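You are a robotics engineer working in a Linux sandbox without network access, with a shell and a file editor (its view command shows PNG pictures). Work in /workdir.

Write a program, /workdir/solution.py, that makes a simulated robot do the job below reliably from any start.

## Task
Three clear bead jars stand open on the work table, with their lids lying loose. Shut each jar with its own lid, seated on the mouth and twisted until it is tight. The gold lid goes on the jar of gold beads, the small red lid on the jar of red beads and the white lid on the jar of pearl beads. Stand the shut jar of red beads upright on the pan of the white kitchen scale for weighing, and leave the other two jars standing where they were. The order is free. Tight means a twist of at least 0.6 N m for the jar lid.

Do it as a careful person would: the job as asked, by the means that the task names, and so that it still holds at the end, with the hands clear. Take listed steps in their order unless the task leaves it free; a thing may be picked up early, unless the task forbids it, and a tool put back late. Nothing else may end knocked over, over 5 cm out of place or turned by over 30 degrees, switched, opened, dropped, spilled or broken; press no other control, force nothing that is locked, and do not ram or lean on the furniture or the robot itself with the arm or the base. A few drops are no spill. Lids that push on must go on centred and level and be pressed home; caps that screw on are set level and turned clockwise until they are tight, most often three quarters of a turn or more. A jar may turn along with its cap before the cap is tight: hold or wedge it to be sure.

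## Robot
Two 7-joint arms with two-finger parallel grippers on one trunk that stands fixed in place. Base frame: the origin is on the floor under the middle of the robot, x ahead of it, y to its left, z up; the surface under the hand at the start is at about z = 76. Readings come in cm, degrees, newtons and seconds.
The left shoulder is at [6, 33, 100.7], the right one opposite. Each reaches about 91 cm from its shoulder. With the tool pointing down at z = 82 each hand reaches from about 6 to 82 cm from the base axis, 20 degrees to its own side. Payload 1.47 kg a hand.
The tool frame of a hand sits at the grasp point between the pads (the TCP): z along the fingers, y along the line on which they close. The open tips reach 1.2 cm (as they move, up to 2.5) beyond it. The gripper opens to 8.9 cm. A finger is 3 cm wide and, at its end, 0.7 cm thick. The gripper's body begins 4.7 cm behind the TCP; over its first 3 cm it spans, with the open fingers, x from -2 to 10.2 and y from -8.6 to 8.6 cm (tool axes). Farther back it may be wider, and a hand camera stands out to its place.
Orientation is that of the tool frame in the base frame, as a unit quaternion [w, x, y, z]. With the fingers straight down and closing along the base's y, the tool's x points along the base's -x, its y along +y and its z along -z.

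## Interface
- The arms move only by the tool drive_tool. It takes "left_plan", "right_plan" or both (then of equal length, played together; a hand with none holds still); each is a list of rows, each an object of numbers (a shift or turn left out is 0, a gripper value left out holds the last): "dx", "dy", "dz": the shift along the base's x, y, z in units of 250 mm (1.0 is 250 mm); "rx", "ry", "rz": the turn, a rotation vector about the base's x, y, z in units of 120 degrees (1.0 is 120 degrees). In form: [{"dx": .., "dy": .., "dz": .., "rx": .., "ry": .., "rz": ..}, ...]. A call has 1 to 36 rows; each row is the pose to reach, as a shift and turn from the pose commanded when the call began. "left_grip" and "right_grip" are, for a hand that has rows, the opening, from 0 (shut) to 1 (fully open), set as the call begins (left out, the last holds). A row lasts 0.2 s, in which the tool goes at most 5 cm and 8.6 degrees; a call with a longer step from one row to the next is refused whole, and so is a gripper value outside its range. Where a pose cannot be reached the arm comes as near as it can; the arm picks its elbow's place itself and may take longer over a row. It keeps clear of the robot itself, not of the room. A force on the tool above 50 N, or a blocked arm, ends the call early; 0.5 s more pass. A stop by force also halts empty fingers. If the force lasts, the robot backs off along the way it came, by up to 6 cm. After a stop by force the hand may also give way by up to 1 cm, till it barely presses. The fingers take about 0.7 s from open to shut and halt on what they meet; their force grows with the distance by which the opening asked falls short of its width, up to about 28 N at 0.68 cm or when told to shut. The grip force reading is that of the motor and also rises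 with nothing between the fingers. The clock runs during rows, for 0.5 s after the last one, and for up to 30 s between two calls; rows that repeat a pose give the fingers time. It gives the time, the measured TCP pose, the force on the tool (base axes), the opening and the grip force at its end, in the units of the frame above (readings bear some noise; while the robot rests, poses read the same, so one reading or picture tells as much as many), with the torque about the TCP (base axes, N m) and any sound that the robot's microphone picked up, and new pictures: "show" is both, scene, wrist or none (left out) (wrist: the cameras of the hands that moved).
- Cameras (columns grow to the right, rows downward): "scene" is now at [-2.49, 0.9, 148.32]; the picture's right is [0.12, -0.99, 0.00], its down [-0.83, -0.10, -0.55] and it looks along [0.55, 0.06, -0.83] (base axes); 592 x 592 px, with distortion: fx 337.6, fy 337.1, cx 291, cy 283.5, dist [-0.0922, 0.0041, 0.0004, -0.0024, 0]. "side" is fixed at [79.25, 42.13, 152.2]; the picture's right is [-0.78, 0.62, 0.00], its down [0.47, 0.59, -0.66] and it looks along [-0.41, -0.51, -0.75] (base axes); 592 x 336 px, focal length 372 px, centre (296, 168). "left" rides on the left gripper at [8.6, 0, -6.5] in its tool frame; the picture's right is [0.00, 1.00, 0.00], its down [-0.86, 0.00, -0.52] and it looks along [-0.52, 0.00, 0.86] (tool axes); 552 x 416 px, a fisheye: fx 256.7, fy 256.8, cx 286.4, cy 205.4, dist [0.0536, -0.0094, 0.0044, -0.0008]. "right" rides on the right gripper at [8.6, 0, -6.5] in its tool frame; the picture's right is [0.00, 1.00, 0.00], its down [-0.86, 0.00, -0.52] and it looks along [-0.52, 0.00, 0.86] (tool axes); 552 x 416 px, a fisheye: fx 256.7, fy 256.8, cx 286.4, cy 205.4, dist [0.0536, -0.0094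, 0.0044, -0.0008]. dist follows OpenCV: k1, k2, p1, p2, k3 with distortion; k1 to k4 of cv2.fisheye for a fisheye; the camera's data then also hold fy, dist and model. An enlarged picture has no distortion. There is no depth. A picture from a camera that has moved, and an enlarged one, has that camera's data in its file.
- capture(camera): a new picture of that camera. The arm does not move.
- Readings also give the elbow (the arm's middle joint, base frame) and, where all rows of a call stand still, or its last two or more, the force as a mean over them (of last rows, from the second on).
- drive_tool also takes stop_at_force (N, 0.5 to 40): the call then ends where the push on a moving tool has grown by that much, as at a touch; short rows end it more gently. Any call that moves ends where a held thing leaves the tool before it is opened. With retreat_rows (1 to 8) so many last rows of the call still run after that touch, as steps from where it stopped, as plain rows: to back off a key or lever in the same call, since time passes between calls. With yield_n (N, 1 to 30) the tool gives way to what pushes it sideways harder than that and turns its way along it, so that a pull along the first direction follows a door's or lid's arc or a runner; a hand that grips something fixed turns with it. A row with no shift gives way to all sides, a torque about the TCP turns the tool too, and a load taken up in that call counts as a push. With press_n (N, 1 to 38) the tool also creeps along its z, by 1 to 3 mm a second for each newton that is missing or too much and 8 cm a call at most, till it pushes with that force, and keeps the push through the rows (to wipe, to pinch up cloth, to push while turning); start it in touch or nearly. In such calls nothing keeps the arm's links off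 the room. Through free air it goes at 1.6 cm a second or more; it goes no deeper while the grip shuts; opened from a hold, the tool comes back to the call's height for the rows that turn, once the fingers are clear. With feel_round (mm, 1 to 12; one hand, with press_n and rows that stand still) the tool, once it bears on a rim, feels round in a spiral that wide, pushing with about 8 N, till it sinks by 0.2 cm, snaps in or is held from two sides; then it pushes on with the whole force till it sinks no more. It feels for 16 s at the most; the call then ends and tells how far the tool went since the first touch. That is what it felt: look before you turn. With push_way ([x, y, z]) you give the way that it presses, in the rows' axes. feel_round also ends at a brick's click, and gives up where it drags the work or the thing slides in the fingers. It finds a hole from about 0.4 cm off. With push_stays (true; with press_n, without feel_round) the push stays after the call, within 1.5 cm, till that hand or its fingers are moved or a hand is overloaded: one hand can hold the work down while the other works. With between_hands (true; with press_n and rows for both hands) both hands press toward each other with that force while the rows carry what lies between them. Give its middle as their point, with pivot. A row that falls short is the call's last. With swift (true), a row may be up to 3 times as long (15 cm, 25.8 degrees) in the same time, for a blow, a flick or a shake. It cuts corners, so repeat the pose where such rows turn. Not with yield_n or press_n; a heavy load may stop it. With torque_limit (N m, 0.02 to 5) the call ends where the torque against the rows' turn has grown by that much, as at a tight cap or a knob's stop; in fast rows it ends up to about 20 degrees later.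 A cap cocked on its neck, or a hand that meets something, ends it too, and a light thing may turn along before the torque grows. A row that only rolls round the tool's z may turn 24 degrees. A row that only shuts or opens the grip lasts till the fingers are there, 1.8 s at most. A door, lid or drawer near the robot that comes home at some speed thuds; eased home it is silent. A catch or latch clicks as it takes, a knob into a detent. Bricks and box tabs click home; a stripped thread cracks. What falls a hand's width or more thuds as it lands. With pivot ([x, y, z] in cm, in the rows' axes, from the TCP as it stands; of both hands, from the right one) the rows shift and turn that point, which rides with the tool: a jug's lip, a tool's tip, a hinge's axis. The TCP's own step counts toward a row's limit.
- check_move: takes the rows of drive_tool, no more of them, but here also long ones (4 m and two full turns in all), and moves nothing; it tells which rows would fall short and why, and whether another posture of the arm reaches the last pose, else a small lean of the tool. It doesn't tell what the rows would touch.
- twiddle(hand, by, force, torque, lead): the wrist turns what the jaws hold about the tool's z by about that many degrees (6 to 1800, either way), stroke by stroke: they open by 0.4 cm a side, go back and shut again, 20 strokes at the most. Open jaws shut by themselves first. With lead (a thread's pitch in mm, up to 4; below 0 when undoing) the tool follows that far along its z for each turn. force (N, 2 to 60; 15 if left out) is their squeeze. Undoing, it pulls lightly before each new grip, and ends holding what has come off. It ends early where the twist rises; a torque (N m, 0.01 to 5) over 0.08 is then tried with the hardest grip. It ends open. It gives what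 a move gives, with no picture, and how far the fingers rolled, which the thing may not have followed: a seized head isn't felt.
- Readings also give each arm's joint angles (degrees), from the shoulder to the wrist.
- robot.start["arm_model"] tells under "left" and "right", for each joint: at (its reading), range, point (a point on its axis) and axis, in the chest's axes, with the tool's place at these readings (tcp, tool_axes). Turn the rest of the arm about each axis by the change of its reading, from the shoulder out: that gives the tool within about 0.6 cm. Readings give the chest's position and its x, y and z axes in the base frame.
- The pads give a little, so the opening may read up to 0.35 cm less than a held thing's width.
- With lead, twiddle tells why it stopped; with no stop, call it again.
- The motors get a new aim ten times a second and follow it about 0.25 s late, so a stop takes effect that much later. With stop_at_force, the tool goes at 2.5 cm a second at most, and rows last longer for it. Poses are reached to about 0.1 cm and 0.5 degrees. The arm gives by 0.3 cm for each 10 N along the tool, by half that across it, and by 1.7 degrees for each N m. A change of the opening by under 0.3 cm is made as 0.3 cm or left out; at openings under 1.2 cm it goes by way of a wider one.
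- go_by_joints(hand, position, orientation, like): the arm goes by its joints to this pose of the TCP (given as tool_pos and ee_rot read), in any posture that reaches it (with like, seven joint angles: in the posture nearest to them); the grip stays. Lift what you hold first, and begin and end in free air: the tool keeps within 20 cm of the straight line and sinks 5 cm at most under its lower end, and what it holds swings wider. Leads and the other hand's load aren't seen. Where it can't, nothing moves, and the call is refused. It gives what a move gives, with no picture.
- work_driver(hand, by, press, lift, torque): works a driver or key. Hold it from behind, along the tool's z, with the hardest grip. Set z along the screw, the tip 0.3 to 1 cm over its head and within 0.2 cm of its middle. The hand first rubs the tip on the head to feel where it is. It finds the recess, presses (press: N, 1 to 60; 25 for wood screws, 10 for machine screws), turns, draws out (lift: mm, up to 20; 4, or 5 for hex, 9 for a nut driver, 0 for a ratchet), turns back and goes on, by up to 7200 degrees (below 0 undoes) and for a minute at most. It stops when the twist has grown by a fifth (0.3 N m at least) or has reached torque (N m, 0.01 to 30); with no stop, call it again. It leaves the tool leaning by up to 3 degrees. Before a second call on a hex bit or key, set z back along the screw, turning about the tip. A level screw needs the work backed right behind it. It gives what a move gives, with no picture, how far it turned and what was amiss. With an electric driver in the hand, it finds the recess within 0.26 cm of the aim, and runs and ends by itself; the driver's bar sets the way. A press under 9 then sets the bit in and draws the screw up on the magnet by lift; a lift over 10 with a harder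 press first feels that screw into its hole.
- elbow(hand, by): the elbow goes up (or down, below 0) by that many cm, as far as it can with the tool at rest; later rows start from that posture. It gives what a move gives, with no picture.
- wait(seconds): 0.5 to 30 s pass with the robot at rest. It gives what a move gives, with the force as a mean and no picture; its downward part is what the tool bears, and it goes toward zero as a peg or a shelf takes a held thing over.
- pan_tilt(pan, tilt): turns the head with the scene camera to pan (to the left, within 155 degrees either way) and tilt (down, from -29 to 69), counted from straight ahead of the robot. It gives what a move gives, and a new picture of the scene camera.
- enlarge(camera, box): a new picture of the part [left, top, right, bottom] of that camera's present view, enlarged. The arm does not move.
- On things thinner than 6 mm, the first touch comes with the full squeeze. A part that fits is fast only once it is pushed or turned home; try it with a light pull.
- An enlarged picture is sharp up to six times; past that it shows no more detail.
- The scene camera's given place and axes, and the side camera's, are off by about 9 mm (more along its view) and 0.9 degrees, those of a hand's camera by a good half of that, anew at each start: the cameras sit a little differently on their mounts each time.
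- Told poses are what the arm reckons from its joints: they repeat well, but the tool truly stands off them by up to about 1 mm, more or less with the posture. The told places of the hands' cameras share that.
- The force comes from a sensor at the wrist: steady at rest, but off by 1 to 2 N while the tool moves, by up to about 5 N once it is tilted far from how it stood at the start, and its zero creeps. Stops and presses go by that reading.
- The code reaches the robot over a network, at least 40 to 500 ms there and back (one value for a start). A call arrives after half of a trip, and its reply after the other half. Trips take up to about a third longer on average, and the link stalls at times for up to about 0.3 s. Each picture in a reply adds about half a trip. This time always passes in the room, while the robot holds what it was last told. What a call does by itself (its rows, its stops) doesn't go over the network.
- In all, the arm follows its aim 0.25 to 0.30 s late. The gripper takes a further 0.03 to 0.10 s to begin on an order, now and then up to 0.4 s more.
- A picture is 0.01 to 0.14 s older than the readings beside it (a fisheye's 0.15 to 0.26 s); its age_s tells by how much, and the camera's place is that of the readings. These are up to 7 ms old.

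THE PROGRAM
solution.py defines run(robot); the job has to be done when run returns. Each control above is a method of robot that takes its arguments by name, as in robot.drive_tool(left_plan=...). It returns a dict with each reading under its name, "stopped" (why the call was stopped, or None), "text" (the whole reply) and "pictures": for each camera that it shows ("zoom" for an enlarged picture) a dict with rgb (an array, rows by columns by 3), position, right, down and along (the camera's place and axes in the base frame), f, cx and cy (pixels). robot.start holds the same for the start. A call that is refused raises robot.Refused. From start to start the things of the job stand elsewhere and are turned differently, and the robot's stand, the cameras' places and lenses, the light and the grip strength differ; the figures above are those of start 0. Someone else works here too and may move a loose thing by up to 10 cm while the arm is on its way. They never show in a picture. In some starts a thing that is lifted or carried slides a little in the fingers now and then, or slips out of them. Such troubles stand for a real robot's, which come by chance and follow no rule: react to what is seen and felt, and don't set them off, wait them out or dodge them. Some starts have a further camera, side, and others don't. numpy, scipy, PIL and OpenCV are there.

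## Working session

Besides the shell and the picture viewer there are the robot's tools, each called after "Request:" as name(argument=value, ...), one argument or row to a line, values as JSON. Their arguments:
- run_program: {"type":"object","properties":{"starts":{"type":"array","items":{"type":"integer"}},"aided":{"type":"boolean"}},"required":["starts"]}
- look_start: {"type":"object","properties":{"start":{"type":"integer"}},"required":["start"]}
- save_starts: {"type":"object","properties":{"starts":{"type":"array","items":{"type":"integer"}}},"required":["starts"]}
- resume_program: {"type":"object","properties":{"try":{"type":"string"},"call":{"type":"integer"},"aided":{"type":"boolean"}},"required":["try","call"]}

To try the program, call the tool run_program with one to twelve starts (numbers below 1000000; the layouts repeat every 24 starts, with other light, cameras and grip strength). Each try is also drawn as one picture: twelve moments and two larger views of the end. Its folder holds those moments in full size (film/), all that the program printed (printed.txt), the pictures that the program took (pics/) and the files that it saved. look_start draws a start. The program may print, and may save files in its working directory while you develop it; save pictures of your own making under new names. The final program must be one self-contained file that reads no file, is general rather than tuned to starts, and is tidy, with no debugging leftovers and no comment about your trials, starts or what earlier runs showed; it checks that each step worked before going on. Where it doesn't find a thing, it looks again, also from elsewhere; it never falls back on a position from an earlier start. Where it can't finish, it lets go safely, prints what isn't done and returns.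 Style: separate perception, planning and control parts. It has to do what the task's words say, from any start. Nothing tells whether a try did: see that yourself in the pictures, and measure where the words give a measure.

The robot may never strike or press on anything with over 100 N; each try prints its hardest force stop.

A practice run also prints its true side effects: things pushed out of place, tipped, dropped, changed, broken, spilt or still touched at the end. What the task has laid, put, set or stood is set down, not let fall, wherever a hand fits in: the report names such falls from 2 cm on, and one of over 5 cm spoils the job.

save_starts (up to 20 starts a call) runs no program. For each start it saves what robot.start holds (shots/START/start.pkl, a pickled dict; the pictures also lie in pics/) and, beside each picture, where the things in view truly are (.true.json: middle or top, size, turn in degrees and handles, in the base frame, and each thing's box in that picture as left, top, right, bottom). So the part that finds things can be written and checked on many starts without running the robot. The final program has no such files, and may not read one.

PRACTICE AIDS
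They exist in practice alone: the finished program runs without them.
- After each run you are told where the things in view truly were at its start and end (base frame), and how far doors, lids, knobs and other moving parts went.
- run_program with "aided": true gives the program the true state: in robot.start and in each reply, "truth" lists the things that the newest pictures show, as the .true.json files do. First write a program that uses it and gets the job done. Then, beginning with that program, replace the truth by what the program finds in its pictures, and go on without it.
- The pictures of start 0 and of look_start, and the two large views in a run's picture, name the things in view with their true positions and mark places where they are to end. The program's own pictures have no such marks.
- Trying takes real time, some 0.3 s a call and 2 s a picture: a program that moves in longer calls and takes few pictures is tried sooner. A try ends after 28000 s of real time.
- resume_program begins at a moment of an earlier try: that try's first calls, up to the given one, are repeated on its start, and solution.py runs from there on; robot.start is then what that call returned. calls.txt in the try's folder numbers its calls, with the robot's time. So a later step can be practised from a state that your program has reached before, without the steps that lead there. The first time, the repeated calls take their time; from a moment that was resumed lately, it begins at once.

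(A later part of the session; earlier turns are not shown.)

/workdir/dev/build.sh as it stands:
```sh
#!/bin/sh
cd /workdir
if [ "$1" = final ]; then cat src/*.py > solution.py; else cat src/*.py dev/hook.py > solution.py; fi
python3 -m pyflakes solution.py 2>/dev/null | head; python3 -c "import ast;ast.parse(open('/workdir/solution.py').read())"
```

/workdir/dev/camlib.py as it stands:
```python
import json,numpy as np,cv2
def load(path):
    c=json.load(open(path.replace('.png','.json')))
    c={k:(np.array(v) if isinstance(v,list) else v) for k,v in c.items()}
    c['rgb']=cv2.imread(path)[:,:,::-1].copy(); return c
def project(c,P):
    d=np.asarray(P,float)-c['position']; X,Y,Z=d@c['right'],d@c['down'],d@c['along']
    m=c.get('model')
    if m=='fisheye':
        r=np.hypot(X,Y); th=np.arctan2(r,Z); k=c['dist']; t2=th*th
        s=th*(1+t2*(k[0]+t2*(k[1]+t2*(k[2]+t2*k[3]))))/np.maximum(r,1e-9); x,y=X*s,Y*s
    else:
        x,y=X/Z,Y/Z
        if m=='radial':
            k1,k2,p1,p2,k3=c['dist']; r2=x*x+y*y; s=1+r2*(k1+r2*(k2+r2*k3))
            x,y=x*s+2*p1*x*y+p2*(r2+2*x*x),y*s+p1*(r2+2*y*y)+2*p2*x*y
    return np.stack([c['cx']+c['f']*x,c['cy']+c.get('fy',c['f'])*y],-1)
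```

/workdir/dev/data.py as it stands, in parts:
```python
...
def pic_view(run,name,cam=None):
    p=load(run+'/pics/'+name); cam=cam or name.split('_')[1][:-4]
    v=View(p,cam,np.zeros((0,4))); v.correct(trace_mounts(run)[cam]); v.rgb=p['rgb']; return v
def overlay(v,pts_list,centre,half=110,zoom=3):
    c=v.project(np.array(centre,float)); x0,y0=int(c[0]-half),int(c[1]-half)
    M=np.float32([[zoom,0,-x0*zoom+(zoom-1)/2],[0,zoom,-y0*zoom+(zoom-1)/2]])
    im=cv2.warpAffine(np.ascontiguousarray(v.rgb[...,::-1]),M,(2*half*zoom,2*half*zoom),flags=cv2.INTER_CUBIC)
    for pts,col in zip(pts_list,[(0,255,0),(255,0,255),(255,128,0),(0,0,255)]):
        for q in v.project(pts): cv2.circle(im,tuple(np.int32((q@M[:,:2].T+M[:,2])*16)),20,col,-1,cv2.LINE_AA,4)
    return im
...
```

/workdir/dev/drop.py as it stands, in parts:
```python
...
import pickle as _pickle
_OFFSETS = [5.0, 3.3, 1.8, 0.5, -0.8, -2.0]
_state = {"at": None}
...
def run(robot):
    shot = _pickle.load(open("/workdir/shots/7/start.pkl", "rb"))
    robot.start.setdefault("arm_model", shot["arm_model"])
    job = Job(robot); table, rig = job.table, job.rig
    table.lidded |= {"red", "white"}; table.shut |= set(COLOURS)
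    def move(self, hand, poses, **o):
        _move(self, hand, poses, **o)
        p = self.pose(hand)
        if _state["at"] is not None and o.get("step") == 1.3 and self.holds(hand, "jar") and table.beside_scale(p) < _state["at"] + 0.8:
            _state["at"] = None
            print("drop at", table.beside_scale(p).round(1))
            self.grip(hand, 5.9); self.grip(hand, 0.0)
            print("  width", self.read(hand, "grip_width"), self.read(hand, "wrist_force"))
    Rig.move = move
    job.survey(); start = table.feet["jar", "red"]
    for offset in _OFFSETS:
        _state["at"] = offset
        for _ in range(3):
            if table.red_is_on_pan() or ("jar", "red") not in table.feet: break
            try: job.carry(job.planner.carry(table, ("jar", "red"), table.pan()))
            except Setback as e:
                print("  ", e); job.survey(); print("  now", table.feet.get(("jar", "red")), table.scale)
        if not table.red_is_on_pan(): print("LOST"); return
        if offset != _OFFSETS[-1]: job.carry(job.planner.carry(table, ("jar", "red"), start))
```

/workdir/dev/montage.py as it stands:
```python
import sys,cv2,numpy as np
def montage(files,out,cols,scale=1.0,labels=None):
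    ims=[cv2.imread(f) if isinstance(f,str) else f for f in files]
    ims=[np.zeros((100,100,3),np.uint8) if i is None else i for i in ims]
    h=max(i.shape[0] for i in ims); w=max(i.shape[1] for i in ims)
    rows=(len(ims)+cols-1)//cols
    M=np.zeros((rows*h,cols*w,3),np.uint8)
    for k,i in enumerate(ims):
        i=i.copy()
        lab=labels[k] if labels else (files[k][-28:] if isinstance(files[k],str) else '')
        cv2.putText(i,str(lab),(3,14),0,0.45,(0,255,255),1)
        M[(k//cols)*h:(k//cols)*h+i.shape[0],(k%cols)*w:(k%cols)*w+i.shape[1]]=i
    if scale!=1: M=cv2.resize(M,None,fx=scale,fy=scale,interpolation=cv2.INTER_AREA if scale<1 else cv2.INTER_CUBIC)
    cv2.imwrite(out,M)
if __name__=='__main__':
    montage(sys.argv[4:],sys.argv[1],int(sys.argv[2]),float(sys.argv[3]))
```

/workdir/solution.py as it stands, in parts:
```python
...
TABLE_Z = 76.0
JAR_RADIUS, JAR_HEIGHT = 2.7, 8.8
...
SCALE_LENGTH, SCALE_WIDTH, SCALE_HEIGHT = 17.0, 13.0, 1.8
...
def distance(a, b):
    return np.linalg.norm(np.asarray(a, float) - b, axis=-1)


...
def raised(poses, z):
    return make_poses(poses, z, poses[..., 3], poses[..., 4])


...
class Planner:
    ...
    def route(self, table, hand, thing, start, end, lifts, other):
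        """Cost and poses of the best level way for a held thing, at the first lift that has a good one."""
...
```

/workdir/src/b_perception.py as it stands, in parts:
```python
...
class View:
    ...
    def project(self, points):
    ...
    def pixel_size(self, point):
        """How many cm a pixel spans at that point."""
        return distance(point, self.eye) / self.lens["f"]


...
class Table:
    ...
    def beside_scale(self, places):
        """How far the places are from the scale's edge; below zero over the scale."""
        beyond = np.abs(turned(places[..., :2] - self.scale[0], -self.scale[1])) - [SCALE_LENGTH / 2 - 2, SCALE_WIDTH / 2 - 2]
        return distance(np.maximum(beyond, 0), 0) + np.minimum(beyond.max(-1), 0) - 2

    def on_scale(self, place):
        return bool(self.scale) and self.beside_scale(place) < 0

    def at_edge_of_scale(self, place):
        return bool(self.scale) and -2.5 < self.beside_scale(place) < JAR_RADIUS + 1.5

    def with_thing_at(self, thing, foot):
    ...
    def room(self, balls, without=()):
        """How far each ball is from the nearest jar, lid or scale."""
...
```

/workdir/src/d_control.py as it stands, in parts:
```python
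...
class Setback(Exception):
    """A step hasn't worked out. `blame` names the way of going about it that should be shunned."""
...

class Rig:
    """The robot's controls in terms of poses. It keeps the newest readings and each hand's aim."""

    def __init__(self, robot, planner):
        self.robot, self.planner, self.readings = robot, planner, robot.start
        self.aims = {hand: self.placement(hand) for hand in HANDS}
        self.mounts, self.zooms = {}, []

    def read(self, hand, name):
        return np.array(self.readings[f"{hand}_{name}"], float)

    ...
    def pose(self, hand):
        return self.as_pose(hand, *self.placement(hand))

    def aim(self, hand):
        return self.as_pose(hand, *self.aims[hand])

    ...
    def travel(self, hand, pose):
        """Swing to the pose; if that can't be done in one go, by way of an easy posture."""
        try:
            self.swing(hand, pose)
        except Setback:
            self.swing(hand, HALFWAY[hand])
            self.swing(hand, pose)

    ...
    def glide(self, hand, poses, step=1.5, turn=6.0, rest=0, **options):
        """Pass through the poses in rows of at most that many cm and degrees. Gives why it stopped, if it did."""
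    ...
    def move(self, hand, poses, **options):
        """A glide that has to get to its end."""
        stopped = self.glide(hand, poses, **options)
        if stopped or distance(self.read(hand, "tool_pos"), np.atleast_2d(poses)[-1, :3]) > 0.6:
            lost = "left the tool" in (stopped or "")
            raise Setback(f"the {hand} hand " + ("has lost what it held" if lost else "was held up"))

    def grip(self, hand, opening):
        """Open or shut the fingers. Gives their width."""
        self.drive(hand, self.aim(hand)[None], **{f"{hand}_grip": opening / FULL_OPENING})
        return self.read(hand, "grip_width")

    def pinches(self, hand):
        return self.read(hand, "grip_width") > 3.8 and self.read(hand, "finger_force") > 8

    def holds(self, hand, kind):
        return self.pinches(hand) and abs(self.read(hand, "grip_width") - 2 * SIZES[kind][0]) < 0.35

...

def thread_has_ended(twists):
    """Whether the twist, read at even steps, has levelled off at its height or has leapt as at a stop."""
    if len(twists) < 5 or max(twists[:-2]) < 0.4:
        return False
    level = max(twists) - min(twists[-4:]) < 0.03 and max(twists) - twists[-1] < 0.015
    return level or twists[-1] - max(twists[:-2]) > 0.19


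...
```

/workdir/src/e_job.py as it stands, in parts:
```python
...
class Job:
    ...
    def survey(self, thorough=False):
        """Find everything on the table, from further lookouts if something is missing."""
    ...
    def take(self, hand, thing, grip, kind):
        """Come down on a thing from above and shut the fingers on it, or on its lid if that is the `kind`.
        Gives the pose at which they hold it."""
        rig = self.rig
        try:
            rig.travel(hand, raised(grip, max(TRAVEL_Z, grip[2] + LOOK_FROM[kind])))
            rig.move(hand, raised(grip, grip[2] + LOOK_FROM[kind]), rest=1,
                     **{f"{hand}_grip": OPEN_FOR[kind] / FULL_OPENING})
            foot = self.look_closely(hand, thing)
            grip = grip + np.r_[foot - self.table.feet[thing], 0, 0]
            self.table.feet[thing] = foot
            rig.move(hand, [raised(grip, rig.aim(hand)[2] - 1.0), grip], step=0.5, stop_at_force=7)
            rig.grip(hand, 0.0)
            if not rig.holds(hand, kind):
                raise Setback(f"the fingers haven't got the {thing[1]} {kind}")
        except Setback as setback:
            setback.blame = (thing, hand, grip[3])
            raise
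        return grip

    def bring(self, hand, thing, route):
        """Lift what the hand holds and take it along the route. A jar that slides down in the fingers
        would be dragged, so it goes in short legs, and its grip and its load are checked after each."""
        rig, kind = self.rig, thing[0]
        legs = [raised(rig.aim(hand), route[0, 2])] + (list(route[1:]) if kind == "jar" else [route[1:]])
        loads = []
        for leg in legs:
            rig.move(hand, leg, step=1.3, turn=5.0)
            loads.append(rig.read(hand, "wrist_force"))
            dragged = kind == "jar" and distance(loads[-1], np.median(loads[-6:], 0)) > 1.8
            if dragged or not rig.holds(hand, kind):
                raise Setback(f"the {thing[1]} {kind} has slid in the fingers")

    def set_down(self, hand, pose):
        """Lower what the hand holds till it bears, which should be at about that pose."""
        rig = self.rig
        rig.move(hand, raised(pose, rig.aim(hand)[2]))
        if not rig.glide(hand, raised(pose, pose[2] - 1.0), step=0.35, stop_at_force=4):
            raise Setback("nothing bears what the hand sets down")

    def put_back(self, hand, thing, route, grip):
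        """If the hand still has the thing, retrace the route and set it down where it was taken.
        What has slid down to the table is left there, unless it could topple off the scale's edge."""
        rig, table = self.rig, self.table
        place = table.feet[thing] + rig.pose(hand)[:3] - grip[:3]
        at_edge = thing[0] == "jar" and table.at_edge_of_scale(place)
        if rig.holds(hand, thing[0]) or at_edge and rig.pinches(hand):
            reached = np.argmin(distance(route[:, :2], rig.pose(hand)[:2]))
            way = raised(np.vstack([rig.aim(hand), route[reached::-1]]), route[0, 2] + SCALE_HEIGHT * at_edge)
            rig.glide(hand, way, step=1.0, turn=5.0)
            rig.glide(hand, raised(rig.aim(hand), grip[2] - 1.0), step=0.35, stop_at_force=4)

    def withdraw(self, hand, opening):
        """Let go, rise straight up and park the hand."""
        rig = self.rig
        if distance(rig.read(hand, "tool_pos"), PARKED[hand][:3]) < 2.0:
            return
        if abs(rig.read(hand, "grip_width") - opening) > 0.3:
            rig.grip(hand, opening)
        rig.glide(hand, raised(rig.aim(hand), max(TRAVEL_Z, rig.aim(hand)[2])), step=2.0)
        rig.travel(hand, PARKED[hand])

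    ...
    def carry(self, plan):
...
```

```bash
cd /workdir; dev/build.sh; tail -62 runs/024_start103/trace.txt | sed -e 's/  */ /g' -e 's/ q \[[^]]*\]//' -e 's/| o \[[^]]*\] \[[^]]*\]//' | grep -v "enlarge\|find_things" | cut -c1-170
```

```text
511 t1221.0 go_by r 0 {} [ 46.22 -3.09 97.97 -50.05 89.69] F [-0.3, -0.5, 0.0] T [0.03, -0.01, 0.03] w 7.29 0.0  
512 t1222.8 drive r 6 {'right_grip': 0.82} [ 46.3 -3.11 91. -50.05 90.05] F [-0.1, -0.2, -0.1] T [-0.02, 0.03, 0.03] w 7.25 0.1  
513 capture right [('gold', 74.3, 25.0, 80.4, -81.0, 0), ('red', 46.4, -3.0, 80.4, -65.0, 0), ('pearl', 66.8, -0.4, 80.4, 8.0, 0), ('jar', 46.4, -3.0, 84.5, -6.0, 0), ('j
 # find_near ('jar', 'red') [46.24 -3.06 76. ] believed [46.25 -3.09 76. ] [0.1s]
516 t1229.2 drive r 18 {'stop_at_force': 7} [ 46.23 -3.07 82.28 -50.05 90.05] F [-0.1, -0.4, 0.5] T [0.01, 0.04, 0.03] w 7.25 0.1  
517 t1231.0 drive r 1 {'right_grip': 0.0} [ 46.22 -3.08 82.28 -50.05 90.1 ] F [-0.1, -0.1, 0.6] T [-0.05, 0.04, 0.04] w 5.19 27.8  
518 t1232.2 drive r 3 {} [ 46.25 -3.09 85.36 -50.05 90.05] F [-0.1, -0.2, -1.6] T [-0.01, 0.03, 0.03] w 5.19 27.3  
519 t1233.2 drive r 2 {} [ 46.85 -4.69 85.32 -50.05 90.05] F [-0.4, 0.0, -0.8] T [-0.05, -0.02, 0.04] w 5.19 27.9  
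520 t1234.2 drive r 2 {} [ 47.43 -6.12 85.34 -50.05 90.05] F [-0.1, -0.5, -1.0] T [0.03, 0.02, 0.03] w 5.19 28.3  
521 t1235.3 drive r 2 {} [ 47.98 -7.63 85.32 -50.05 90.1 ] F [-0.2, -0.1, -0.9] T [-0.02, 0.01, 0.03] w 5.19 27.8  
522 t1236.5 drive r 2 {} [ 48.64 -9.17 85.34 -50.05 90.05] F [-0.3, -0.4, -0.9] T [0.02, 0.01, 0.03] w 5.19 27.8  
523 t1237.5 drive r 2 {} [ 49.21 -10.61 85.29 -50.05 90.05] F [-0.2, 0.0, -1.1] T [-0.05, 0.01, 0.03] w 5.19 28.2  
524 t1238.5 drive r 2 {} [ 49.78 -12.13 85.34 -50.05 90.1 ] F [0.0, -0.4, -0.9] T [0.01, 0.04, 0.03] w 5.19 27.9  
525 t1239.7 drive r 2 {} [ 50.43 -13.64 85.35 -50.05 90.05] F [-0.3, -0.3, -0.9] T [0.02, 0.0, 0.04] w 5.19 27.7  
526 t1240.8 drive r 2 {} [ 50.94 -15.09 85.36 -50.05 90.05] F [-0.4, -0.2, -0.9] T [0.0, -0.02, 0.03] w 5.19 28.1  
527 t1241.8 drive r 2 {} [ 51.52 -16.63 85.32 -50.05 90.1 ] F [0.0, 0.0, -1.2] T [-0.04, 0.04, 0.04] w 5.19 27.9  
528 t1242.9 drive r 2 {} [ 52.17 -18.12 85.29 -50.05 90.05] F [0.1, -0.2, -1.0] T [-0.01, 0.06, 0.04] w 5.19 27.5  
529 t1243.9 drive r 2 {} [ 52.68 -19.63 85.33 -50.05 90.05] F [0.1, 0.1, -1.1] T [-0.05, 0.05, 0.03] w 5.19 28.1  
530 t1245.0 drive r 2 {} [ 53.36 -21.14 85.32 -50.05 90.05] F [0.2, -0.3, -0.9] T [0.0, 0.07, 0.04] w 5.19 27.9  
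531 t1246.0 drive r 1 {'right_grip': 0.66} [ 53.33 -21.12 85.32 -50.05 90.05] F [0.1, -0.2, -0.1] T [-0.01, 0.07, 0.04] w 5.85 0.1  
532 t1247.6 drive r 1 {'right_grip': 0.0} [ 53.32 -21.12 85.31 -50.05 90.1 ] F [0.0, -0.1, 0.2] T [-0.02, 0.04, 0.03] w 5.19 27.6  
533 t1248.6 drive r 2 {} [ 53.97 -22.61 85.32 -50.05 90.15] F [-0.4, 0.1, 0.3] T [0.01, -0.05, 0.04] w 5.19 27.8  
534 t1249.7 drive r 2 {} [ 54.49 -24.14 85.32 -50.05 90.1 ] F [0.2, -0.2, 0.2] T [-0.05, 0.04, 0.04] w 5.19 27.6  
535 t1250.7 drive r 2 {} [ 55.1 -25.62 85.32 -50.05 90.15] F [-0.6, -0.1, 0.1] T [0.02, -0.03, 0.02] w 5.19 28.2  
536 t1251.7 drive r 2 {} [ 55.66 -27.14 85.33 -50.05 90.15] F [-0.3, 0.3, 0.4] T [-0.02, 0.03, 0.02] w 5.19 27.9  
537 capture right [('gold', 74.3, 25.0, 80.4, -81.0, 0), ('red', 55.7, -27.1, 82.2, -65.0, 0), ('pearl', 66.8, -0.4, 80.4, 8.0, 0), ('jar', 55.7, -27.1, 86.3, -6.0, 0), (
 # find_scale (array([ 53.85, -27.01]), np.float64(-0.4999999999999999)) [0.2s]
540 t1253.2 drive r 1 {} [ 55.65 -27.13 85.33 -50.05 90.1 ] F [-0.1, -0.4, 0.1] T [-0.03, -0.01, 0.03] w 5.19 28.1  
541 t1254.3 drive r 7 {'stop_at_force': 4} [ 55.67 -27.13 85.33 -50.05 90.1 ] F [-0.2, -0.4, 0.5] T [-0.02, 0.04, 0.03] w 5.19 27.6  stopped in row 3 (right hand): the fo
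542 t1255.5 drive r 1 {'right_grip': 0.82} [ 55.67 -27.13 85.32 -50.05 90.1 ] F [-0.2, -0.3, 0.2] T [0.0, 0.0, 0.03] w 7.29 0.0  
543 t1257.5 drive r 7 {} [ 55.68 -27.14 94.07 -50.05 90.1 ] F [-0.1, -0.2, 0.0] T [-0.01, 0.03, 0.02] w 7.29 0.0  
544 capture right [('gold', 74.3, 25.0, 80.4, -81.0, 0), ('red', 55.7, -27.1, 82.2, -65.0, 0), ('pearl', 66.8, -0.4, 80.4, 8.0, 0), ('jar', 55.7, -27.1, 86.3, -6.0, 0), (
 # find_near ('jar', 'red') [ 55.62 -27.18 77.8 ] believed [ 55.67 -27.1 77.8 ] [0.1s]
547 t1260.8 drive r 2 {} [ 55.68 -27.13 97.99 -50.05 90.05] F [-0.2, 0.0, 0.0] T [-0.04, 0.0, 0.04] w 7.29 0.0  
548 t1265.0 go_by r 0 {} [ 38. -47. 105.99 100.14 90.01] F [-0.1, -0.4, -0.1] T [0.02, 0.03, 0.03] w 7.29 0.1  
549 t1269.7 go_by r 0 {} [ 55.61 -27.13 97.96 -50.05 89.9 ] F [0.0, 0.0, -0.3] T [-0.04, 0.03, 0.03] w 7.29 0.1  
550 t1271.4 drive r 5 {'right_grip': 0.82} [ 55.63 -27.17 92.8 -50.05 89.95] F [-0.2, -0.5, 0.1] T [0.03, 0.01, 0.04] w 7.29 0.0  
551 capture right [('gold', 74.3, 25.0, 80.4, -81.0, 0), ('red', 55.7, -27.1, 82.2, -65.0, 0), ('pearl', 66.8, -0.4, 80.4, 8.0, 0), ('jar', 55.7, -27.1, 86.3, -6.0, 0), (
 # find_near ('jar', 'red') [ 55.59 -27.16 77.8 ] believed [ 55.62 -27.18 77.8 ] [0.1s]
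554 t1277.7 drive r 18 {'stop_at_force': 7} [ 55.56 -27.19 84.1 -50.05 89.95] F [-0.2, -0.4, 0.1] T [0.01, 0.01, 0.03] w 7.29 0.0  
555 t1279.5 drive r 1 {'right_grip': 0.0} [ 55.56 -27.18 84.11 -50.05 89.95] F [-0.5, -0.2, 0.2] T [-0.01, -0.02, 0.03] w 5.19 27.9  
556 t1280.7 drive r 3 {} [ 55.56 -27.19 87.13 -50.05 89.95] F [-0.2, -0.3, -1.3] T [0.0, 0.01, 0.03] w 5.19 27.7  
557 t1281.8 drive r 2 {} [ 55.04 -25.69 87.1 -50.05 89.95] F [-0.3, -0.4, -1.1] T [0.03, 0.0, 0.03] w 5.19 27.4  
558 t1283.0 drive r 2 {} [ 54.44 -24.18 87.11 -50.05 89.95] F [-0.2, -0.5, -1.2] T [0.03, 0.01, 0.03] w 5.19 27.5  
559 t1284.0 drive r 2 {} [ 53.87 -22.64 87.15 -50.05 89.8 ] F [0.0, -0.5, -1.3] T [0.04, 0.05, 0.03] w 5.19 27.6  
560 t1285.7 drive r 2 {} [ 53.29 -21.2 87.17 -50.05 89.74] F [-0.4, -0.1, 0.0] T [-0.01, -0.02, 0.03] w 4.52 27.2  
561 t1288.1 drive r 9 {} [ 55.65 -27.23 88.89 -50.05 89.74] F [0.0, -0.3, -1.2] T [0.01, 0.05, 0.03] w 4.52 27.2  
562 t1290.2 drive r 17 {'stop_at_force': 4} [ 55.64 -27.23 87.19 -50.05 89.74] F [0.3, -0.7, -0.5] T [0.02, 0.05, 0.03] w 4.52 27.4  stopped in row 8 (right hand): the fo
563 t1291.4 drive r 1 {'right_grip': 0.82} [ 55.63 -27.23 87.19 -50.05 89.74] F [0.0, -0.4, -0.3] T [0.01, 0.06, 0.03] w 7.33 0.1  
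564 t1293.3 drive r 6 {} [ 55.63 -27.22 97.97 -50.05 89.74] F [-0.3, -0.4, -0.1] T [0.0, 0.0, 0.03] w 7.33 0.1  
565 t1297.6 go_by r 0 {} [ 38.02 -46.99 106. 99.82 90.1 ] F [-0.3, -0.2, 0.0] T [-0.02, 0.01, 0.03] w 7.33 0.0  
```

```bash
cd /workdir && python3 - <<'EOF'
def sub(p,a,b):
    s=open(p).read(); assert s.count(a)==1,(p,a,s.count(a)); open(p,'w').write(s.replace(a,b))
d='src/d_control.py'; e='src/e_job.py'; b='src/b_perception.py'
sub(b,'''    def at_edge_of_scale(self, place):
        return bool(self.scale) and -2.5 < self.beside_scale(place) < JAR_RADIUS + 1.5
''','''    def is_level(self, jar, place):
        """Whether that jar would stand level there: clear of other things, or well within the scale's edge."""
        clear = self.room(np.r_[place[:2], TABLE_Z, JAR_RADIUS], [jar]) > 1.2
        return clear or self.on_scale(place) and self.beside_scale(place) < -JAR_RADIUS
''')
sub(d,'''class Rig:
''','''class Slip(Setback):
    """A held thing has slid in the fingers, or out of them."""


class Rig:
''')
sub(d,'''        if stopped or distance(self.read(hand, "tool_pos"), np.atleast_2d(poses)[-1, :3]) > 0.6:
            lost = "left the tool" in (stopped or "")
            raise Setback(f"the {hand} hand " + ("has lost what it held" if lost else "was held up"))
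''','''        if stopped and "left the tool" in stopped:
            raise Slip(f"the {hand} hand has lost what it held")
        if stopped or distance(self.read(hand, "tool_pos"), np.atleast_2d(poses)[-1, :3]) > 0.6:
            raise Setback(f"the {hand} hand was held up")
''')
sub(d,'''def thread_has_ended(twists):''','''def load_has_changed(forces):
    """Whether the last of the forces read during a carry tells of a lost weight, or of a push from the side."""
    if len(forces) < 3:
        return False
    change = forces[-1] - np.median(forces[-7:-1], 0)
    return change[2] > 0.9 or distance(change[:2], 0) > 1.8


def thread_has_ended(twists):''')
s=open(e).read()
sub(e,s[s.index("    def bring("):s.index("    def set_down(")],'''    def bring(self, hand, thing, route):
        """Lift what the hand holds and take it along the route. A jar that slides down in the fingers
        would be dragged, so it goes in short legs, and its grip and its load are checked after each."""
        rig, kind, forces = self.rig, thing[0], []
        for leg in [raised(rig.aim(hand), route[0, 2])] + (list(route[1:]) if kind == "jar" else [route[1:]]):
            rig.move(hand, leg, step=1.3, turn=5.0)
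            forces.append(rig.read(hand, "wrist_force"))
            if not rig.holds(hand, kind) or load_has_changed(forces):
                raise Slip(f"the {thing[1]} {kind} has slid in the fingers")

''')
s=open(e).read()
sub(e,s[s.index("    def put_back("):s.index("    def withdraw(")],'''    def put_back(self, hand, thing, route, grip, setback):
        """If the fingers still have the thing, retrace the route and set it down where it was taken.
        A jar that has slipped goes back no farther than to level ground, and is raised anew for that."""
        rig, table = self.rig, self.table
        if not rig.pinches(hand):
            return
        reached = np.argmin(distance(route[:, :2], rig.pose(hand)[:2]))
        way = np.vstack([raised(rig.aim(hand), route[0, 2]), route[reached::-1]])
        if thing[0] == "jar" and isinstance(setback, Slip):
            level = [table.is_level(thing, table.feet[thing] + pose[:3] - grip[:3]) for pose in way[:-1]] + [True]
            way = rig.aim(hand) if level[0] else raised(way[:level.index(True) + 1], route[0, 2] + SCALE_HEIGHT)
        rig.glide(hand, way, step=1.0, turn=5.0)
        rig.glide(hand, raised(rig.aim(hand), grip[2] - 1.0), step=0.35, stop_at_force=4)

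''')
sub(e,'''            except Setback:
                self.put_back(hand, thing, plan.route, grip)
''','''            except Setback as setback:
                self.put_back(hand, thing, plan.route, grip, setback)
''')
sub(e,'''        except Setback:
            self.put_back(hand, lid, plan.route, grip)
''','''        except Setback as setback:
            self.put_back(hand, lid, plan.route, grip, setback)
''')
p='dev/drop.py'
sub(p,"_OFFSETS = [5.0, 3.3, 1.8, 0.5, -0.8, -2.0]","_OFFSETS = [3.3, 1.0, -0.8, -2.0]")
sub(p,"        if offset != _OFFSETS[-1]: job.carry(job.planner.carry(table, (\"jar\", \"red\"), start))",
"""        while offset != _OFFSETS[-1] and distance(table.feet["jar", "red"], start) > 2:
            try: job.carry(job.planner.carry(table, ("jar", "red"), start))
            except Setback as e: print("   back:", e); job.survey()""")
sub(p,"start = table.feet[\"jar\", \"red\"]","start = table.feet[\"jar\", \"red\"] + [3, -7, 0]")
EOF
cat src/*.py dev/hook.py dev/drop.py > solution.py; python3 -m pyflakes solution.py
```

```text
python3.13: No module named pyflakes
```

Request:
resume_program(
  try="023_start103",
  call=183,
  aided=true,
)

```text
start 103: the program ran to its end; ended at 754 s after 224 calls; force stops 0; side effects: red jar tipped; red jar was dropped, not set down; picture: runs/025_start103/film.png
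truly, at the start (base frame, cm): gold bead jar middle [74.3, 25.0, 80.4], turned -81.0 degrees; red bead jar middle [46.3, -2.9, 80.4], turned -62.0 degrees; pearl bead jar middle [66.8, -0.4, 80.4], turned 8.0 degrees; kitchen scale pan top [55.8, -27.0, 77.8], turned -90.0 degrees; kitchen scale tare button middle [47.3, -31.2, 77.9], slid to -0.0 (shut 0.0, open 0.2); kitchen scale middle [54.0, -27.0, 76.9], turned -90.0 degrees; jar lid middle [72.0, -21.0, 76.6], turned -90.0 degrees; jar lid middle [51.0, 14.0, 76.6], turned -90.0 degrees
truly, at the end (base frame, cm): gold bead jar middle [74.3, 25.0, 80.4], turned -81.0 degrees; red bead jar middle [54.5, -12.5, 78.7], turned -18.0 degrees; pearl bead jar middle [66.8, -0.4, 80.4], turned 8.0 degrees; kitchen scale pan top [55.8, -27.0, 77.8], turned -90.0 degrees; kitchen scale tare button middle [47.3, -31.2, 77.9], slid to -0.0 (shut 0.0, open 0.2); kitchen scale middle [54.0, -27.0, 76.9], turned -90.0 degrees; jar lid middle [62.0, 26.0, 76.6], turned -90.0 degrees; beading thread middle [71.1, -42.5, 76.0]
truly, parts that move: kitchen scale tare button slides from 0 (shut) to 2 (open) mm: -0 at the start, -0 to -0 on the way, -0 at the end; upper front lock turns from 0 (shut) to 80 (open) degrees: -0 at the start, -0 to -0 on the way, -0 at the end; lower front lock turns from 0 (shut) to 80 (open) degrees: -0 at the start, -0 to -0 on the way, -0 at the end; front leg section slides from 0 (shut) to 150 (open) mm: -0 at the start, -0 to -0 on the way, -0 at the end; front tripod leg turns from -1 (shut) to 16 (open) degrees: -0 at the start, -0 to -0 on the way, -0 at the end; front leg foot section slides from 0 (shut) to 150 (open) mm: -0 at the start, -0 to -0 on the way, -0 at the end; front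 leg brace turns from -2 (shut) to 60 (open) degrees: 0 at the start, 0 to 0 on the way, 0 at the end; winder spindle turns from 0 (shut) to 360 (open) degrees: 0 at the start, 0 to 0 on the way, 0 at the end
   the right hand has lost what it held
  now [47.34 -5.81 76.  ] (array([ 53.87, -27.2 ]), np.float64(0.75))
drop at 2.6
  width 0.0 [ 1.2 -0.6  5.4]
   the red jar has slid in the fingers
  now [ 51.84 -17.57  76.  ] (array([ 53.85, -27.4 ]), np.float64(0.35))
drop at 1.5
  width 0.0 [-0.2  0.1 -0.2]
   the red jar has slid in the fingers
  now None (array([ 53.88, -27.18]), np.float64(0.4))
LOST
```

```bash
cd /workdir && dev/build.sh; sed -e 's/  */ /g' -e 's/ q \[[^]]*\]//' -e 's/| o \[[^]]*\] \[[^]]*\]//' runs/025_start103/trace.txt | grep "drive r\|find_near" | cut -c1-190 | sed -n 1,75p
```

```text
25 t395.7 drive r 6 {'right_grip': 0.82} [46.25 -2.98 90.96 -9.76 90.09] F [0.2, 0.1, -0.1] T [-0.05, 0.05, 0.02] w 7.33 0.0  
 # find_near ('jar', 'red') [46.18 -3.14 76. ] believed [46.28 -3.02 76. ] [0.1s]
29 t402.4 drive r 18 {'stop_at_force': 7} [46.18 -3.08 82.32 -9.76 90.21] F [0.0, 0.2, 0.0] T [-0.06, 0.04, 0.03] w 7.33 0.1  
30 t404.2 drive r 1 {'right_grip': 0.0} [46.16 -3.11 82.34 -9.76 90.09] F [0.2, 0.3, 0.0] T [-0.06, 0.06, 0.02] w 5.3 28.2  
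31 t405.4 drive r 3 {} [46.12 -3.12 85.31 -9.76 90.21] F [0.0, 0.1, -1.0] T [-0.05, 0.03, 0.02] w 5.3 27.6  
32 t406.4 drive r 2 {} [46.85 -4.57 85.26 -9.76 90.21] F [0.2, 0.0, -1.1] T [-0.04, 0.06, 0.03] w 5.3 27.3  
33 t407.7 drive r 2 {} [47.44 -6. 85.36 -9.76 90.11] F [-0.4, 0.6, 1.9] T [-0.04, 0.1, 0.01] w 4.52 27.2  stopped in row 2 (right hand): the held thing left the tool; the commanded pose is n
34 t408.5 drive r 1 {} [47.44 -6. 85.36 -9.76 90.11] F [-0.3, 0.4, 0.3] T [-0.04, 0.0, 0.02] w 4.52 27.8  
35 t409.6 drive r 12 {'stop_at_force': 4} [47.45 -5.98 85.36 -9.76 90. ] F [0.4, 0.6, 0.3] T [-0.05, 0.06, 0.02] w 4.52 26.8  stopped in row 2 (right hand): the force on the tool changed by 
36 t410.6 drive r 1 {'right_grip': 0.82} [47.45 -5.99 85.36 -9.76 90.11] F [0.3, 0.3, 0.2] T [-0.08, 0.08, 0.02] w 7.33 0.1  
37 t412.6 drive r 7 {} [47.42 -6.03 98.07 -9.76 90.01] F [0.3, 0.0, 0.0] T [-0.03, 0.09, 0.02] w 7.33 0.1  
62 t468.3 drive r 6 {'right_grip': 0.82} [ 47.33 -5.82 90.95 -60.26 89.94] F [-0.2, 0.0, 0.0] T [-0.04, 0.0, 0.03] w 7.33 0.1  
 # find_near ('jar', 'red') [47.22 -5.78 76. ] believed [47.34 -5.81 76. ] [0.1s]
66 t474.8 drive r 18 {'stop_at_force': 7} [ 47.16 -5.78 82.27 -60.26 89.94] F [0.1, -0.1, 0.2] T [-0.02, 0.06, 0.03] w 7.33 0.0  
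67 t476.6 drive r 1 {'right_grip': 0.0} [ 47.18 -5.77 82.31 -60.26 89.9 ] F [0.3, 0.3, 0.0] T [-0.07, 0.04, 0.02] w 5.34 27.4  
68 t477.9 drive r 3 {} [ 47.16 -5.73 85.31 -60.26 89.9 ] F [-0.1, 0.3, -1.2] T [-0.07, 0.01, 0.02] w 5.34 28.4  
69 t478.9 drive r 2 {} [ 47.93 -7.39 85.33 -60.26 89.9 ] F [0.2, 0.3, -1.1] T [-0.08, 0.06, 0.03] w 5.34 27.7  
70 t479.9 drive r 2 {} [ 48.48 -8.9 85.31 -60.26 89.9 ] F [0.1, 0.4, -0.8] T [-0.1, 0.05, 0.03] w 5.34 27.4  
71 t481.0 drive r 2 {} [ 49.12 -10.42 85.32 -60.26 89.9 ] F [0.0, 0.4, -0.9] T [-0.1, 0.03, 0.03] w 5.34 27.9  
72 t482.0 drive r 2 {} [ 49.65 -11.93 85.27 -60.26 89.9 ] F [0.0, 0.3, -1.1] T [-0.08, 0.03, 0.03] w 5.34 28.0  
73 t483.0 drive r 2 {} [ 50.24 -13.49 85.26 -60.26 89.94] F [-0.2, 0.2, -1.1] T [-0.07, 0.0, 0.03] w 5.34 28.2  
74 t484.1 drive r 2 {} [ 50.84 -15.02 85.24 -60.26 89.9 ] F [0.2, 0.5, -1.2] T [-0.11, 0.06, 0.03] w 5.34 27.1  
75 t485.1 drive r 2 {} [ 51.44 -16.55 85.25 -60.26 89.9 ] F [0.2, 0.5, -0.8] T [-0.11, 0.06, 0.03] w 5.34 27.6  
76 t486.1 drive r 2 {} [ 52.01 -18.09 85.28 -60.26 89.9 ] F [0.0, -0.1, -1.0] T [-0.02, 0.04, 0.03] w 5.34 27.7  
77 t487.2 drive r 1 {'right_grip': 0.66} [ 52.05 -18.04 85.33 -60.26 89.9 ] F [0.2, 0.3, 0.1] T [-0.08, 0.06, 0.03] w 5.93 0.0  
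78 t488.6 drive r 1 {'right_grip': 0.0} [ 52.23 -18.04 85.62 -59.75 90.11] F [1.2, -0.6, 5.4] T [-0.04, 0.1, 0.01] w 0.0 22.3  
79 t490.5 drive r 1 {'right_grip': 0.82} [ 52.24 -18.05 85.58 -59.75 90.21] F [0.3, 0.3, 0.0] T [-0.07, 0.08, 0.02] w 7.33 0.1  
80 t492.5 drive r 7 {} [ 51.98 -18.06 98.03 -59.75 90.17] F [-0.1, 0.3, -0.2] T [-0.08, 0.02, 0.03] w 7.33 0.0  
105 t550.1 drive r 6 {'right_grip': 0.82} [ 51.83 -17.53 91.03 -129.95 89.79] F [0.0, 0.0, 0.0] T [-0.04, 0.03, 0.02] w 7.33 0.0  
 # find_near ('jar', 'red') [ 51.9 -17.34 76. ] believed [ 51.84 -17.57 76. ] [0.1s]
109 t556.6 drive r 18 {'stop_at_force': 7} [ 51.88 -17.29 82.3 -129.95 89.79] F [0.0, -0.2, 0.2] T [-0.01, 0.03, 0.04] w 7.33 0.0  
110 t558.4 drive r 1 {'right_grip': 0.0} [ 51.88 -17.31 82.3 -129.95 89.79] F [-0.1, 0.2, 0.2] T [-0.06, 0.03, 0.04] w 5.19 28.1  
111 t559.6 drive r 3 {} [ 51.89 -17.37 85.33 -129.95 89.79] F [0.0, -0.4, -1.6] T [0.03, 0.03, 0.02] w 5.19 27.5  
112 t560.7 drive r 2 {} [ 52.46 -19.26 85.34 -129.95 89.79] F [0.0, 0.0, -1.2] T [-0.03, 0.02, 0.02] w 5.19 28.6  
113 t561.7 drive r 2 {} [ 53.11 -20.8 85.33 -129.95 89.79] F [0.0, -0.2, -1.0] T [-0.01, 0.03, 0.03] w 5.19 28.0  
114 t562.7 drive r 2 {} [ 53.72 -22.52 85.34 -129.95 89.79] F [0.1, 0.1, -1.1] T [-0.04, 0.04, 0.03] w 5.19 27.9  
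115 t563.8 drive r 2 {} [ 54.36 -24.18 85.28 -129.95 89.79] F [-0.3, -0.1, -1.1] T [-0.03, -0.01, 0.03] w 5.19 28.4  
116 t564.8 drive r 2 {} [ 55.01 -25.76 85.26 -129.95 89.79] F [0.2, 0.3, -1.0] T [-0.08, 0.07, 0.04] w 5.19 27.7  
117 t565.8 drive r 2 {} [ 55.65 -27.38 85.27 -129.95 89.79] F [0.0, 0.1, -1.0] T [-0.05, 0.02, 0.03] w 5.19 28.1  
121 t567.3 drive r 1 {} [ 55.63 -27.36 85.26 -129.95 89.79] F [-0.2, 0.0, -1.1] T [-0.02, 0.0, 0.03] w 5.19 28.4  
122 t569.1 drive r 7 {'stop_at_force': 4} [ 55.71 -27.34 84.1 -129.95 89.79] F [0.4, 0.0, -0.4] T [0.0, 0.07, 0.03] w 5.19 27.8  stopped in row 6 (right hand): the force on the tool changed 
123 t570.5 drive r 1 {'right_grip': 0.82} [ 55.61 -27.34 84.1 -129.95 89.79] F [0.0, -0.2, -0.1] T [0.0, 0.03, 0.03] w 7.29 0.0  
124 t572.6 drive r 7 {} [ 55.64 -27.35 92.78 -129.95 90. ] F [0.0, 0.1, -0.2] T [-0.05, 0.03, 0.03] w 7.29 0.0  
 # find_near ('jar', 'red') [ 55.66 -27.35 77.8 ] believed [ 55.65 -27.39 77.8 ] [0.1s]
128 t576.1 drive r 3 {} [ 55.64 -27.35 97.99 -129.95 90. ] F [-0.2, -0.1, -0.3] T [-0.03, -0.01, 0.01] w 7.29 0.0  
131 t589.8 drive r 5 {'right_grip': 0.82} [ 55.64 -27.34 92.82 -119.9 89.8 ] F [0.1, 0.1, 0.3] T [-0.05, 0.04, 0.02] w 7.29 0.1  
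 # find_near ('jar', 'red') [ 55.62 -27.36 77.8 ] believed [ 55.66 -27.35 77.8 ] [0.1s]
135 t596.4 drive r 18 {'stop_at_force': 7} [ 55.56 -27.32 84.08 -119.9 89.9 ] F [0.2, 0.0, 0.1] T [-0.04, 0.06, 0.03] w 7.29 0.0  
136 t598.2 drive r 1 {'right_grip': 0.0} [ 55.56 -27.32 84.1 -119.9 89.9 ] F [-0.2, -0.4, 0.2] T [0.01, 0.0, 0.03] w 5.34 27.7  
137 t599.4 drive r 3 {} [ 55.54 -27.35 87.11 -119.9 89.9 ] F [0.2, 0.2, -1.2] T [-0.07, 0.06, 0.03] w 5.34 28.2  
138 t600.4 drive r 2 {} [ 55.05 -25.77 87.08 -119.9 89.9 ] F [0.3, -0.1, -1.5] T [-0.02, 0.07, 0.02] w 5.34 28.0  
139 t601.5 drive r 2 {} [ 54.45 -24.19 87.11 -119.9 89.9 ] F [0.1, -0.1, -1.1] T [-0.02, 0.04, 0.02] w 5.34 27.9  
140 t602.5 drive r 2 {} [ 53.91 -22.57 87.1 -119.9 89.9 ] F [0.2, -0.4, -1.2] T [0.02, 0.05, 0.02] w 5.34 27.7  
141 t603.5 drive r 2 {} [ 53.3 -21.03 87.1 -119.9 89.8 ] F [-0.3, -0.1, -1.5] T [-0.02, 0.0, 0.03] w 5.34 27.8  
142 t604.6 drive r 2 {} [ 52.76 -19.44 87.15 -119.9 89.9 ] F [-0.2, -0.3, -1.1] T [0.0, 0.0, 0.02] w 5.34 28.2  
143 t605.6 drive r 2 {} [ 52.16 -17.84 87.13 -119.9 89.9 ] F [0.1, 0.0, -1.0] T [-0.03, 0.03, 0.03] w 5.34 28.2  
144 t606.6 drive r 2 {} [ 51.57 -16.29 87.11 -119.9 89.9 ] F [0.1, -0.3, -1.2] T [0.0, 0.04, 0.02] w 5.34 27.3  
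145 t607.7 drive r 2 {} [ 51. -14.71 87.14 -119.9 89.9 ] F [-0.2, -0.1, -1.5] T [-0.02, -0.01, 0.03] w 5.34 27.9  
146 t608.8 drive r 2 {} [ 50.45 -13.14 87.09 -119.9 89.8 ] F [-0.2, -0.1, -1.0] T [-0.02, 0.0, 0.03] w 5.34 27.8  
147 t609.8 drive r 2 {} [ 49.8 -11.49 87.05 -119.9 89.8 ] F [0.2, -0.2, -1.1] T [0.01, 0.08, 0.03] w 5.34 28.3  
148 t610.9 drive r 2 {} [ 49.24 -9.92 87.14 -119.9 89.84] F [0.1, -0.2, -1.1] T [-0.01, 0.04, 0.03] w 5.34 27.7  
149 t611.7 drive r 1 {} [ 49.23 -9.93 87.09 -119.9 89.8 ] F [0.0, -0.5, -0.8] T [0.04, 0.03, 0.03] w 5.34 28.0  
150 t615.5 drive r 17 {'stop_at_force': 4} [ 49.29 -9.98 82.33 -119.9 89.9 ] F [0.2, 0.4, 0.3] T [-0.06, 0.02, 0.02] w 5.34 27.9  stopped in row 16 (right hand): the force on the tool change
151 t616.3 drive r 1 {'right_grip': 0.82} [ 49.29 -9.98 82.32 -119.9 89.9 ] F [0.3, 0.1, 0.2] T [-0.06, 0.08, 0.02] w 7.29 0.1  
152 t618.5 drive r 7 {} [ 49.27 -9.93 90.99 -119.9 89.9 ] F [0.1, 0.3, -0.3] T [-0.07, 0.04, 0.03] w 7.29 0.0  
 # find_near ('jar', 'red') [49.22 -9.98 76. ] believed [ 49.28 -10.02 76. ] [0.1s]
156 t622.2 drive r 4 {} [ 49.21 -9.95 97.95 -119.9 89.9 ] F [0.1, 0.0, -0.2] T [-0.05, 0.04, 0.02] w 7.29 0.1  
159 t636.6 drive r 6 {'right_grip': 0.82} [ 49.21 -9.99 90.97 -120.25 89.9 ] F [-0.3, -0.5, 0.2] T [0.03, -0.01, 0.03] w 7.29 0.0  
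 # find_near ('jar', 'red') [49.24 -9.96 76. ] believed [49.22 -9.98 76. ] [0.1s]
163 t643.2 drive r 18 {'stop_at_force': 7} [ 49.26 -9.95 82.28 -120.25 89.84] F [-0.2, -0.1, -0.1] T [-0.03, 0.0, 0.03] w 7.29 0.1  
164 t645.0 drive r 1 {'right_grip': 0.0} [ 49.24 -9.95 82.31 -120.25 89.9 ] F [0.2, -0.2, 0.1] T [0.02, -0.01, 0.03] w 5.34 28.1  
165 t646.3 drive r 3 {} [ 49.19 -9.96 85.33 -120.25 89.9 ] F [0.2, -0.2, -1.3] T [-0.02, 0.06, 0.02] w 5.34 28.1  
166 t647.3 drive r 2 {} [ 49.81 -11.61 85.3 -120.25 89.9 ] F [-0.2, 0.1, -1.1] T [-0.07, 0.0, 0.03] w 5.34 28.1  
167 t648.3 drive r 2 {} [ 50.34 -13.12 85.26 -120.25 89.9 ] F [0.1, 0.3, -1.1] T [-0.09, 0.04, 0.02] w 5.34 27.4  
168 t649.4 drive r 2 {} [ 50.87 -14.74 85.25 -120.25 89.9 ] F [-0.2, -0.1, -1.0] T [-0.02, 0.0, 0.03] w 5.34 27.7  
```

```bash
cd /workdir && cat > /tmp/v.py <<'EOF'
exec(open('/workdir/dev/data.py').read())
ims=[]
for run,c in (('/workdir/runs/025_start103',[54.5,-12.5,78.7]),('/workdir/runs/023_start103',[55.5,-18.6,79.4])):
    pics=sorted((f for f in os.listdir(run+'/pics') if f.endswith(('left.png','right.png','zoom.png'))),key=lambda f:int(f.split('_')[0]))
    print(pics[-10:])
    row=[]
    for name in pics[-8:] if '025' in run else pics[-16:]:
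        v=pic_view(run,name,'scene' if 'zoom' in name else None)
        q=v.project(np.array(c)); 
        if 40<q[0]<v.rgb.shape[1]-40 and 30<q[1]<v.rgb.shape[0]-30:
            h=int(8/v.pixel_size(np.array(c))); im=overlay(v,[np.array([c])],c,h,4); row.append(cv2.resize(im,(260,260)))
    ims.append(np.hstack((row+[np.zeros((260,260,3),np.uint8)]*5)[:5]))
cv2.imwrite('/tmp/o.png',np.vstack(ims))
EOF
python3 /tmp/v.py; grep -h "capture" runs/025_start103/trace.txt | tail -1 | cut -c1-400; awk '/CARRY \(.jar., .gold.\)/{f=1} f&&/drive/{print; n++} n>5{exit}' runs/023_start103/trace.txt | sed -e 's/  */ /g' | cut -c1-140
```

```text
['422_right.png', '425_right.png', '429_left.png', '432_left.png', '436_left.png', '439_left.png', '443_right.png', '446_right.png', '449_right.png', '452_right.png']
['414_right.png', '417_right.png', '422_left.png', '425_left.png', '428_left.png', '431_left.png', '435_right.png', '438_right.png', '441_right.png', '445_right.png']
223 capture right [('gold', 74.3, 25.0, 80.4, -81.0, 0), ('red', 54.5, -12.5, 78.7, -18.0, 90), ('pearl', 66.8, -0.4, 80.4, 8.0, 0), ('jar', 66.8, -0.4, 84.5, 0.0, 0), ('jar', 55.7, -8.6, 78.7, -18.0, 90), ('kitchen', 54.0, -27.0, 76.9, -90.0, 0)]
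245 t474.3 drive l 6 {'left_grip': 0.82} [ 74.06 24.97 90.95 -10.12 79.88] F [-0.1, -0.4, 0.0] T [0.06, -0.01, 0.0] w 7.33 0.0 q [ 8 38 -1 7
249 t481.3 drive l 18 {'stop_at_force': 7} [ 73.99 25.12 82.27 -10.12 79.88] F [0.0, -0.5, 0.1] T [0.07, 0.01, 0.01] w 7.33 0.1 q [ 7 44 -1 
250 t482.9 drive l 1 {'left_grip': 0.0} [ 73.98 25.1 82.29 -10.13 79.87] F [0.0, -0.4, 0.0] T [0.04, 0.01, 0.01] w 5.26 27.9 q [ 7 44 -1 81 
251 t484.0 drive l 2 {} [ 74.01 25.09 83.7 -10.13 79.76] F [-0.2, -0.3, -1.0] T [0.05, -0.02, 0.0] w 5.26 27.5 q [ 7 42 -1 80 2 47 -5] | o [
252 t486.8 drive l 11 {} [ 68.76 14.07 83.59 -10.12 79.88] F [0.2, -0.2, -1.0] T [0.04, 0.03, 0.0] w 5.26 28.0 q [18 37 -1 90 -1 43 8] | o [
253 t487.6 drive l 1 {} [ 68.76 14.06 83.61 -10.13 79.87] F [0.0, -0.3, -1.0] T [0.05, 0.0, 0.0] w 5.26 28.0 q [18 37 -1 90 -1 43 8] | o [37
```

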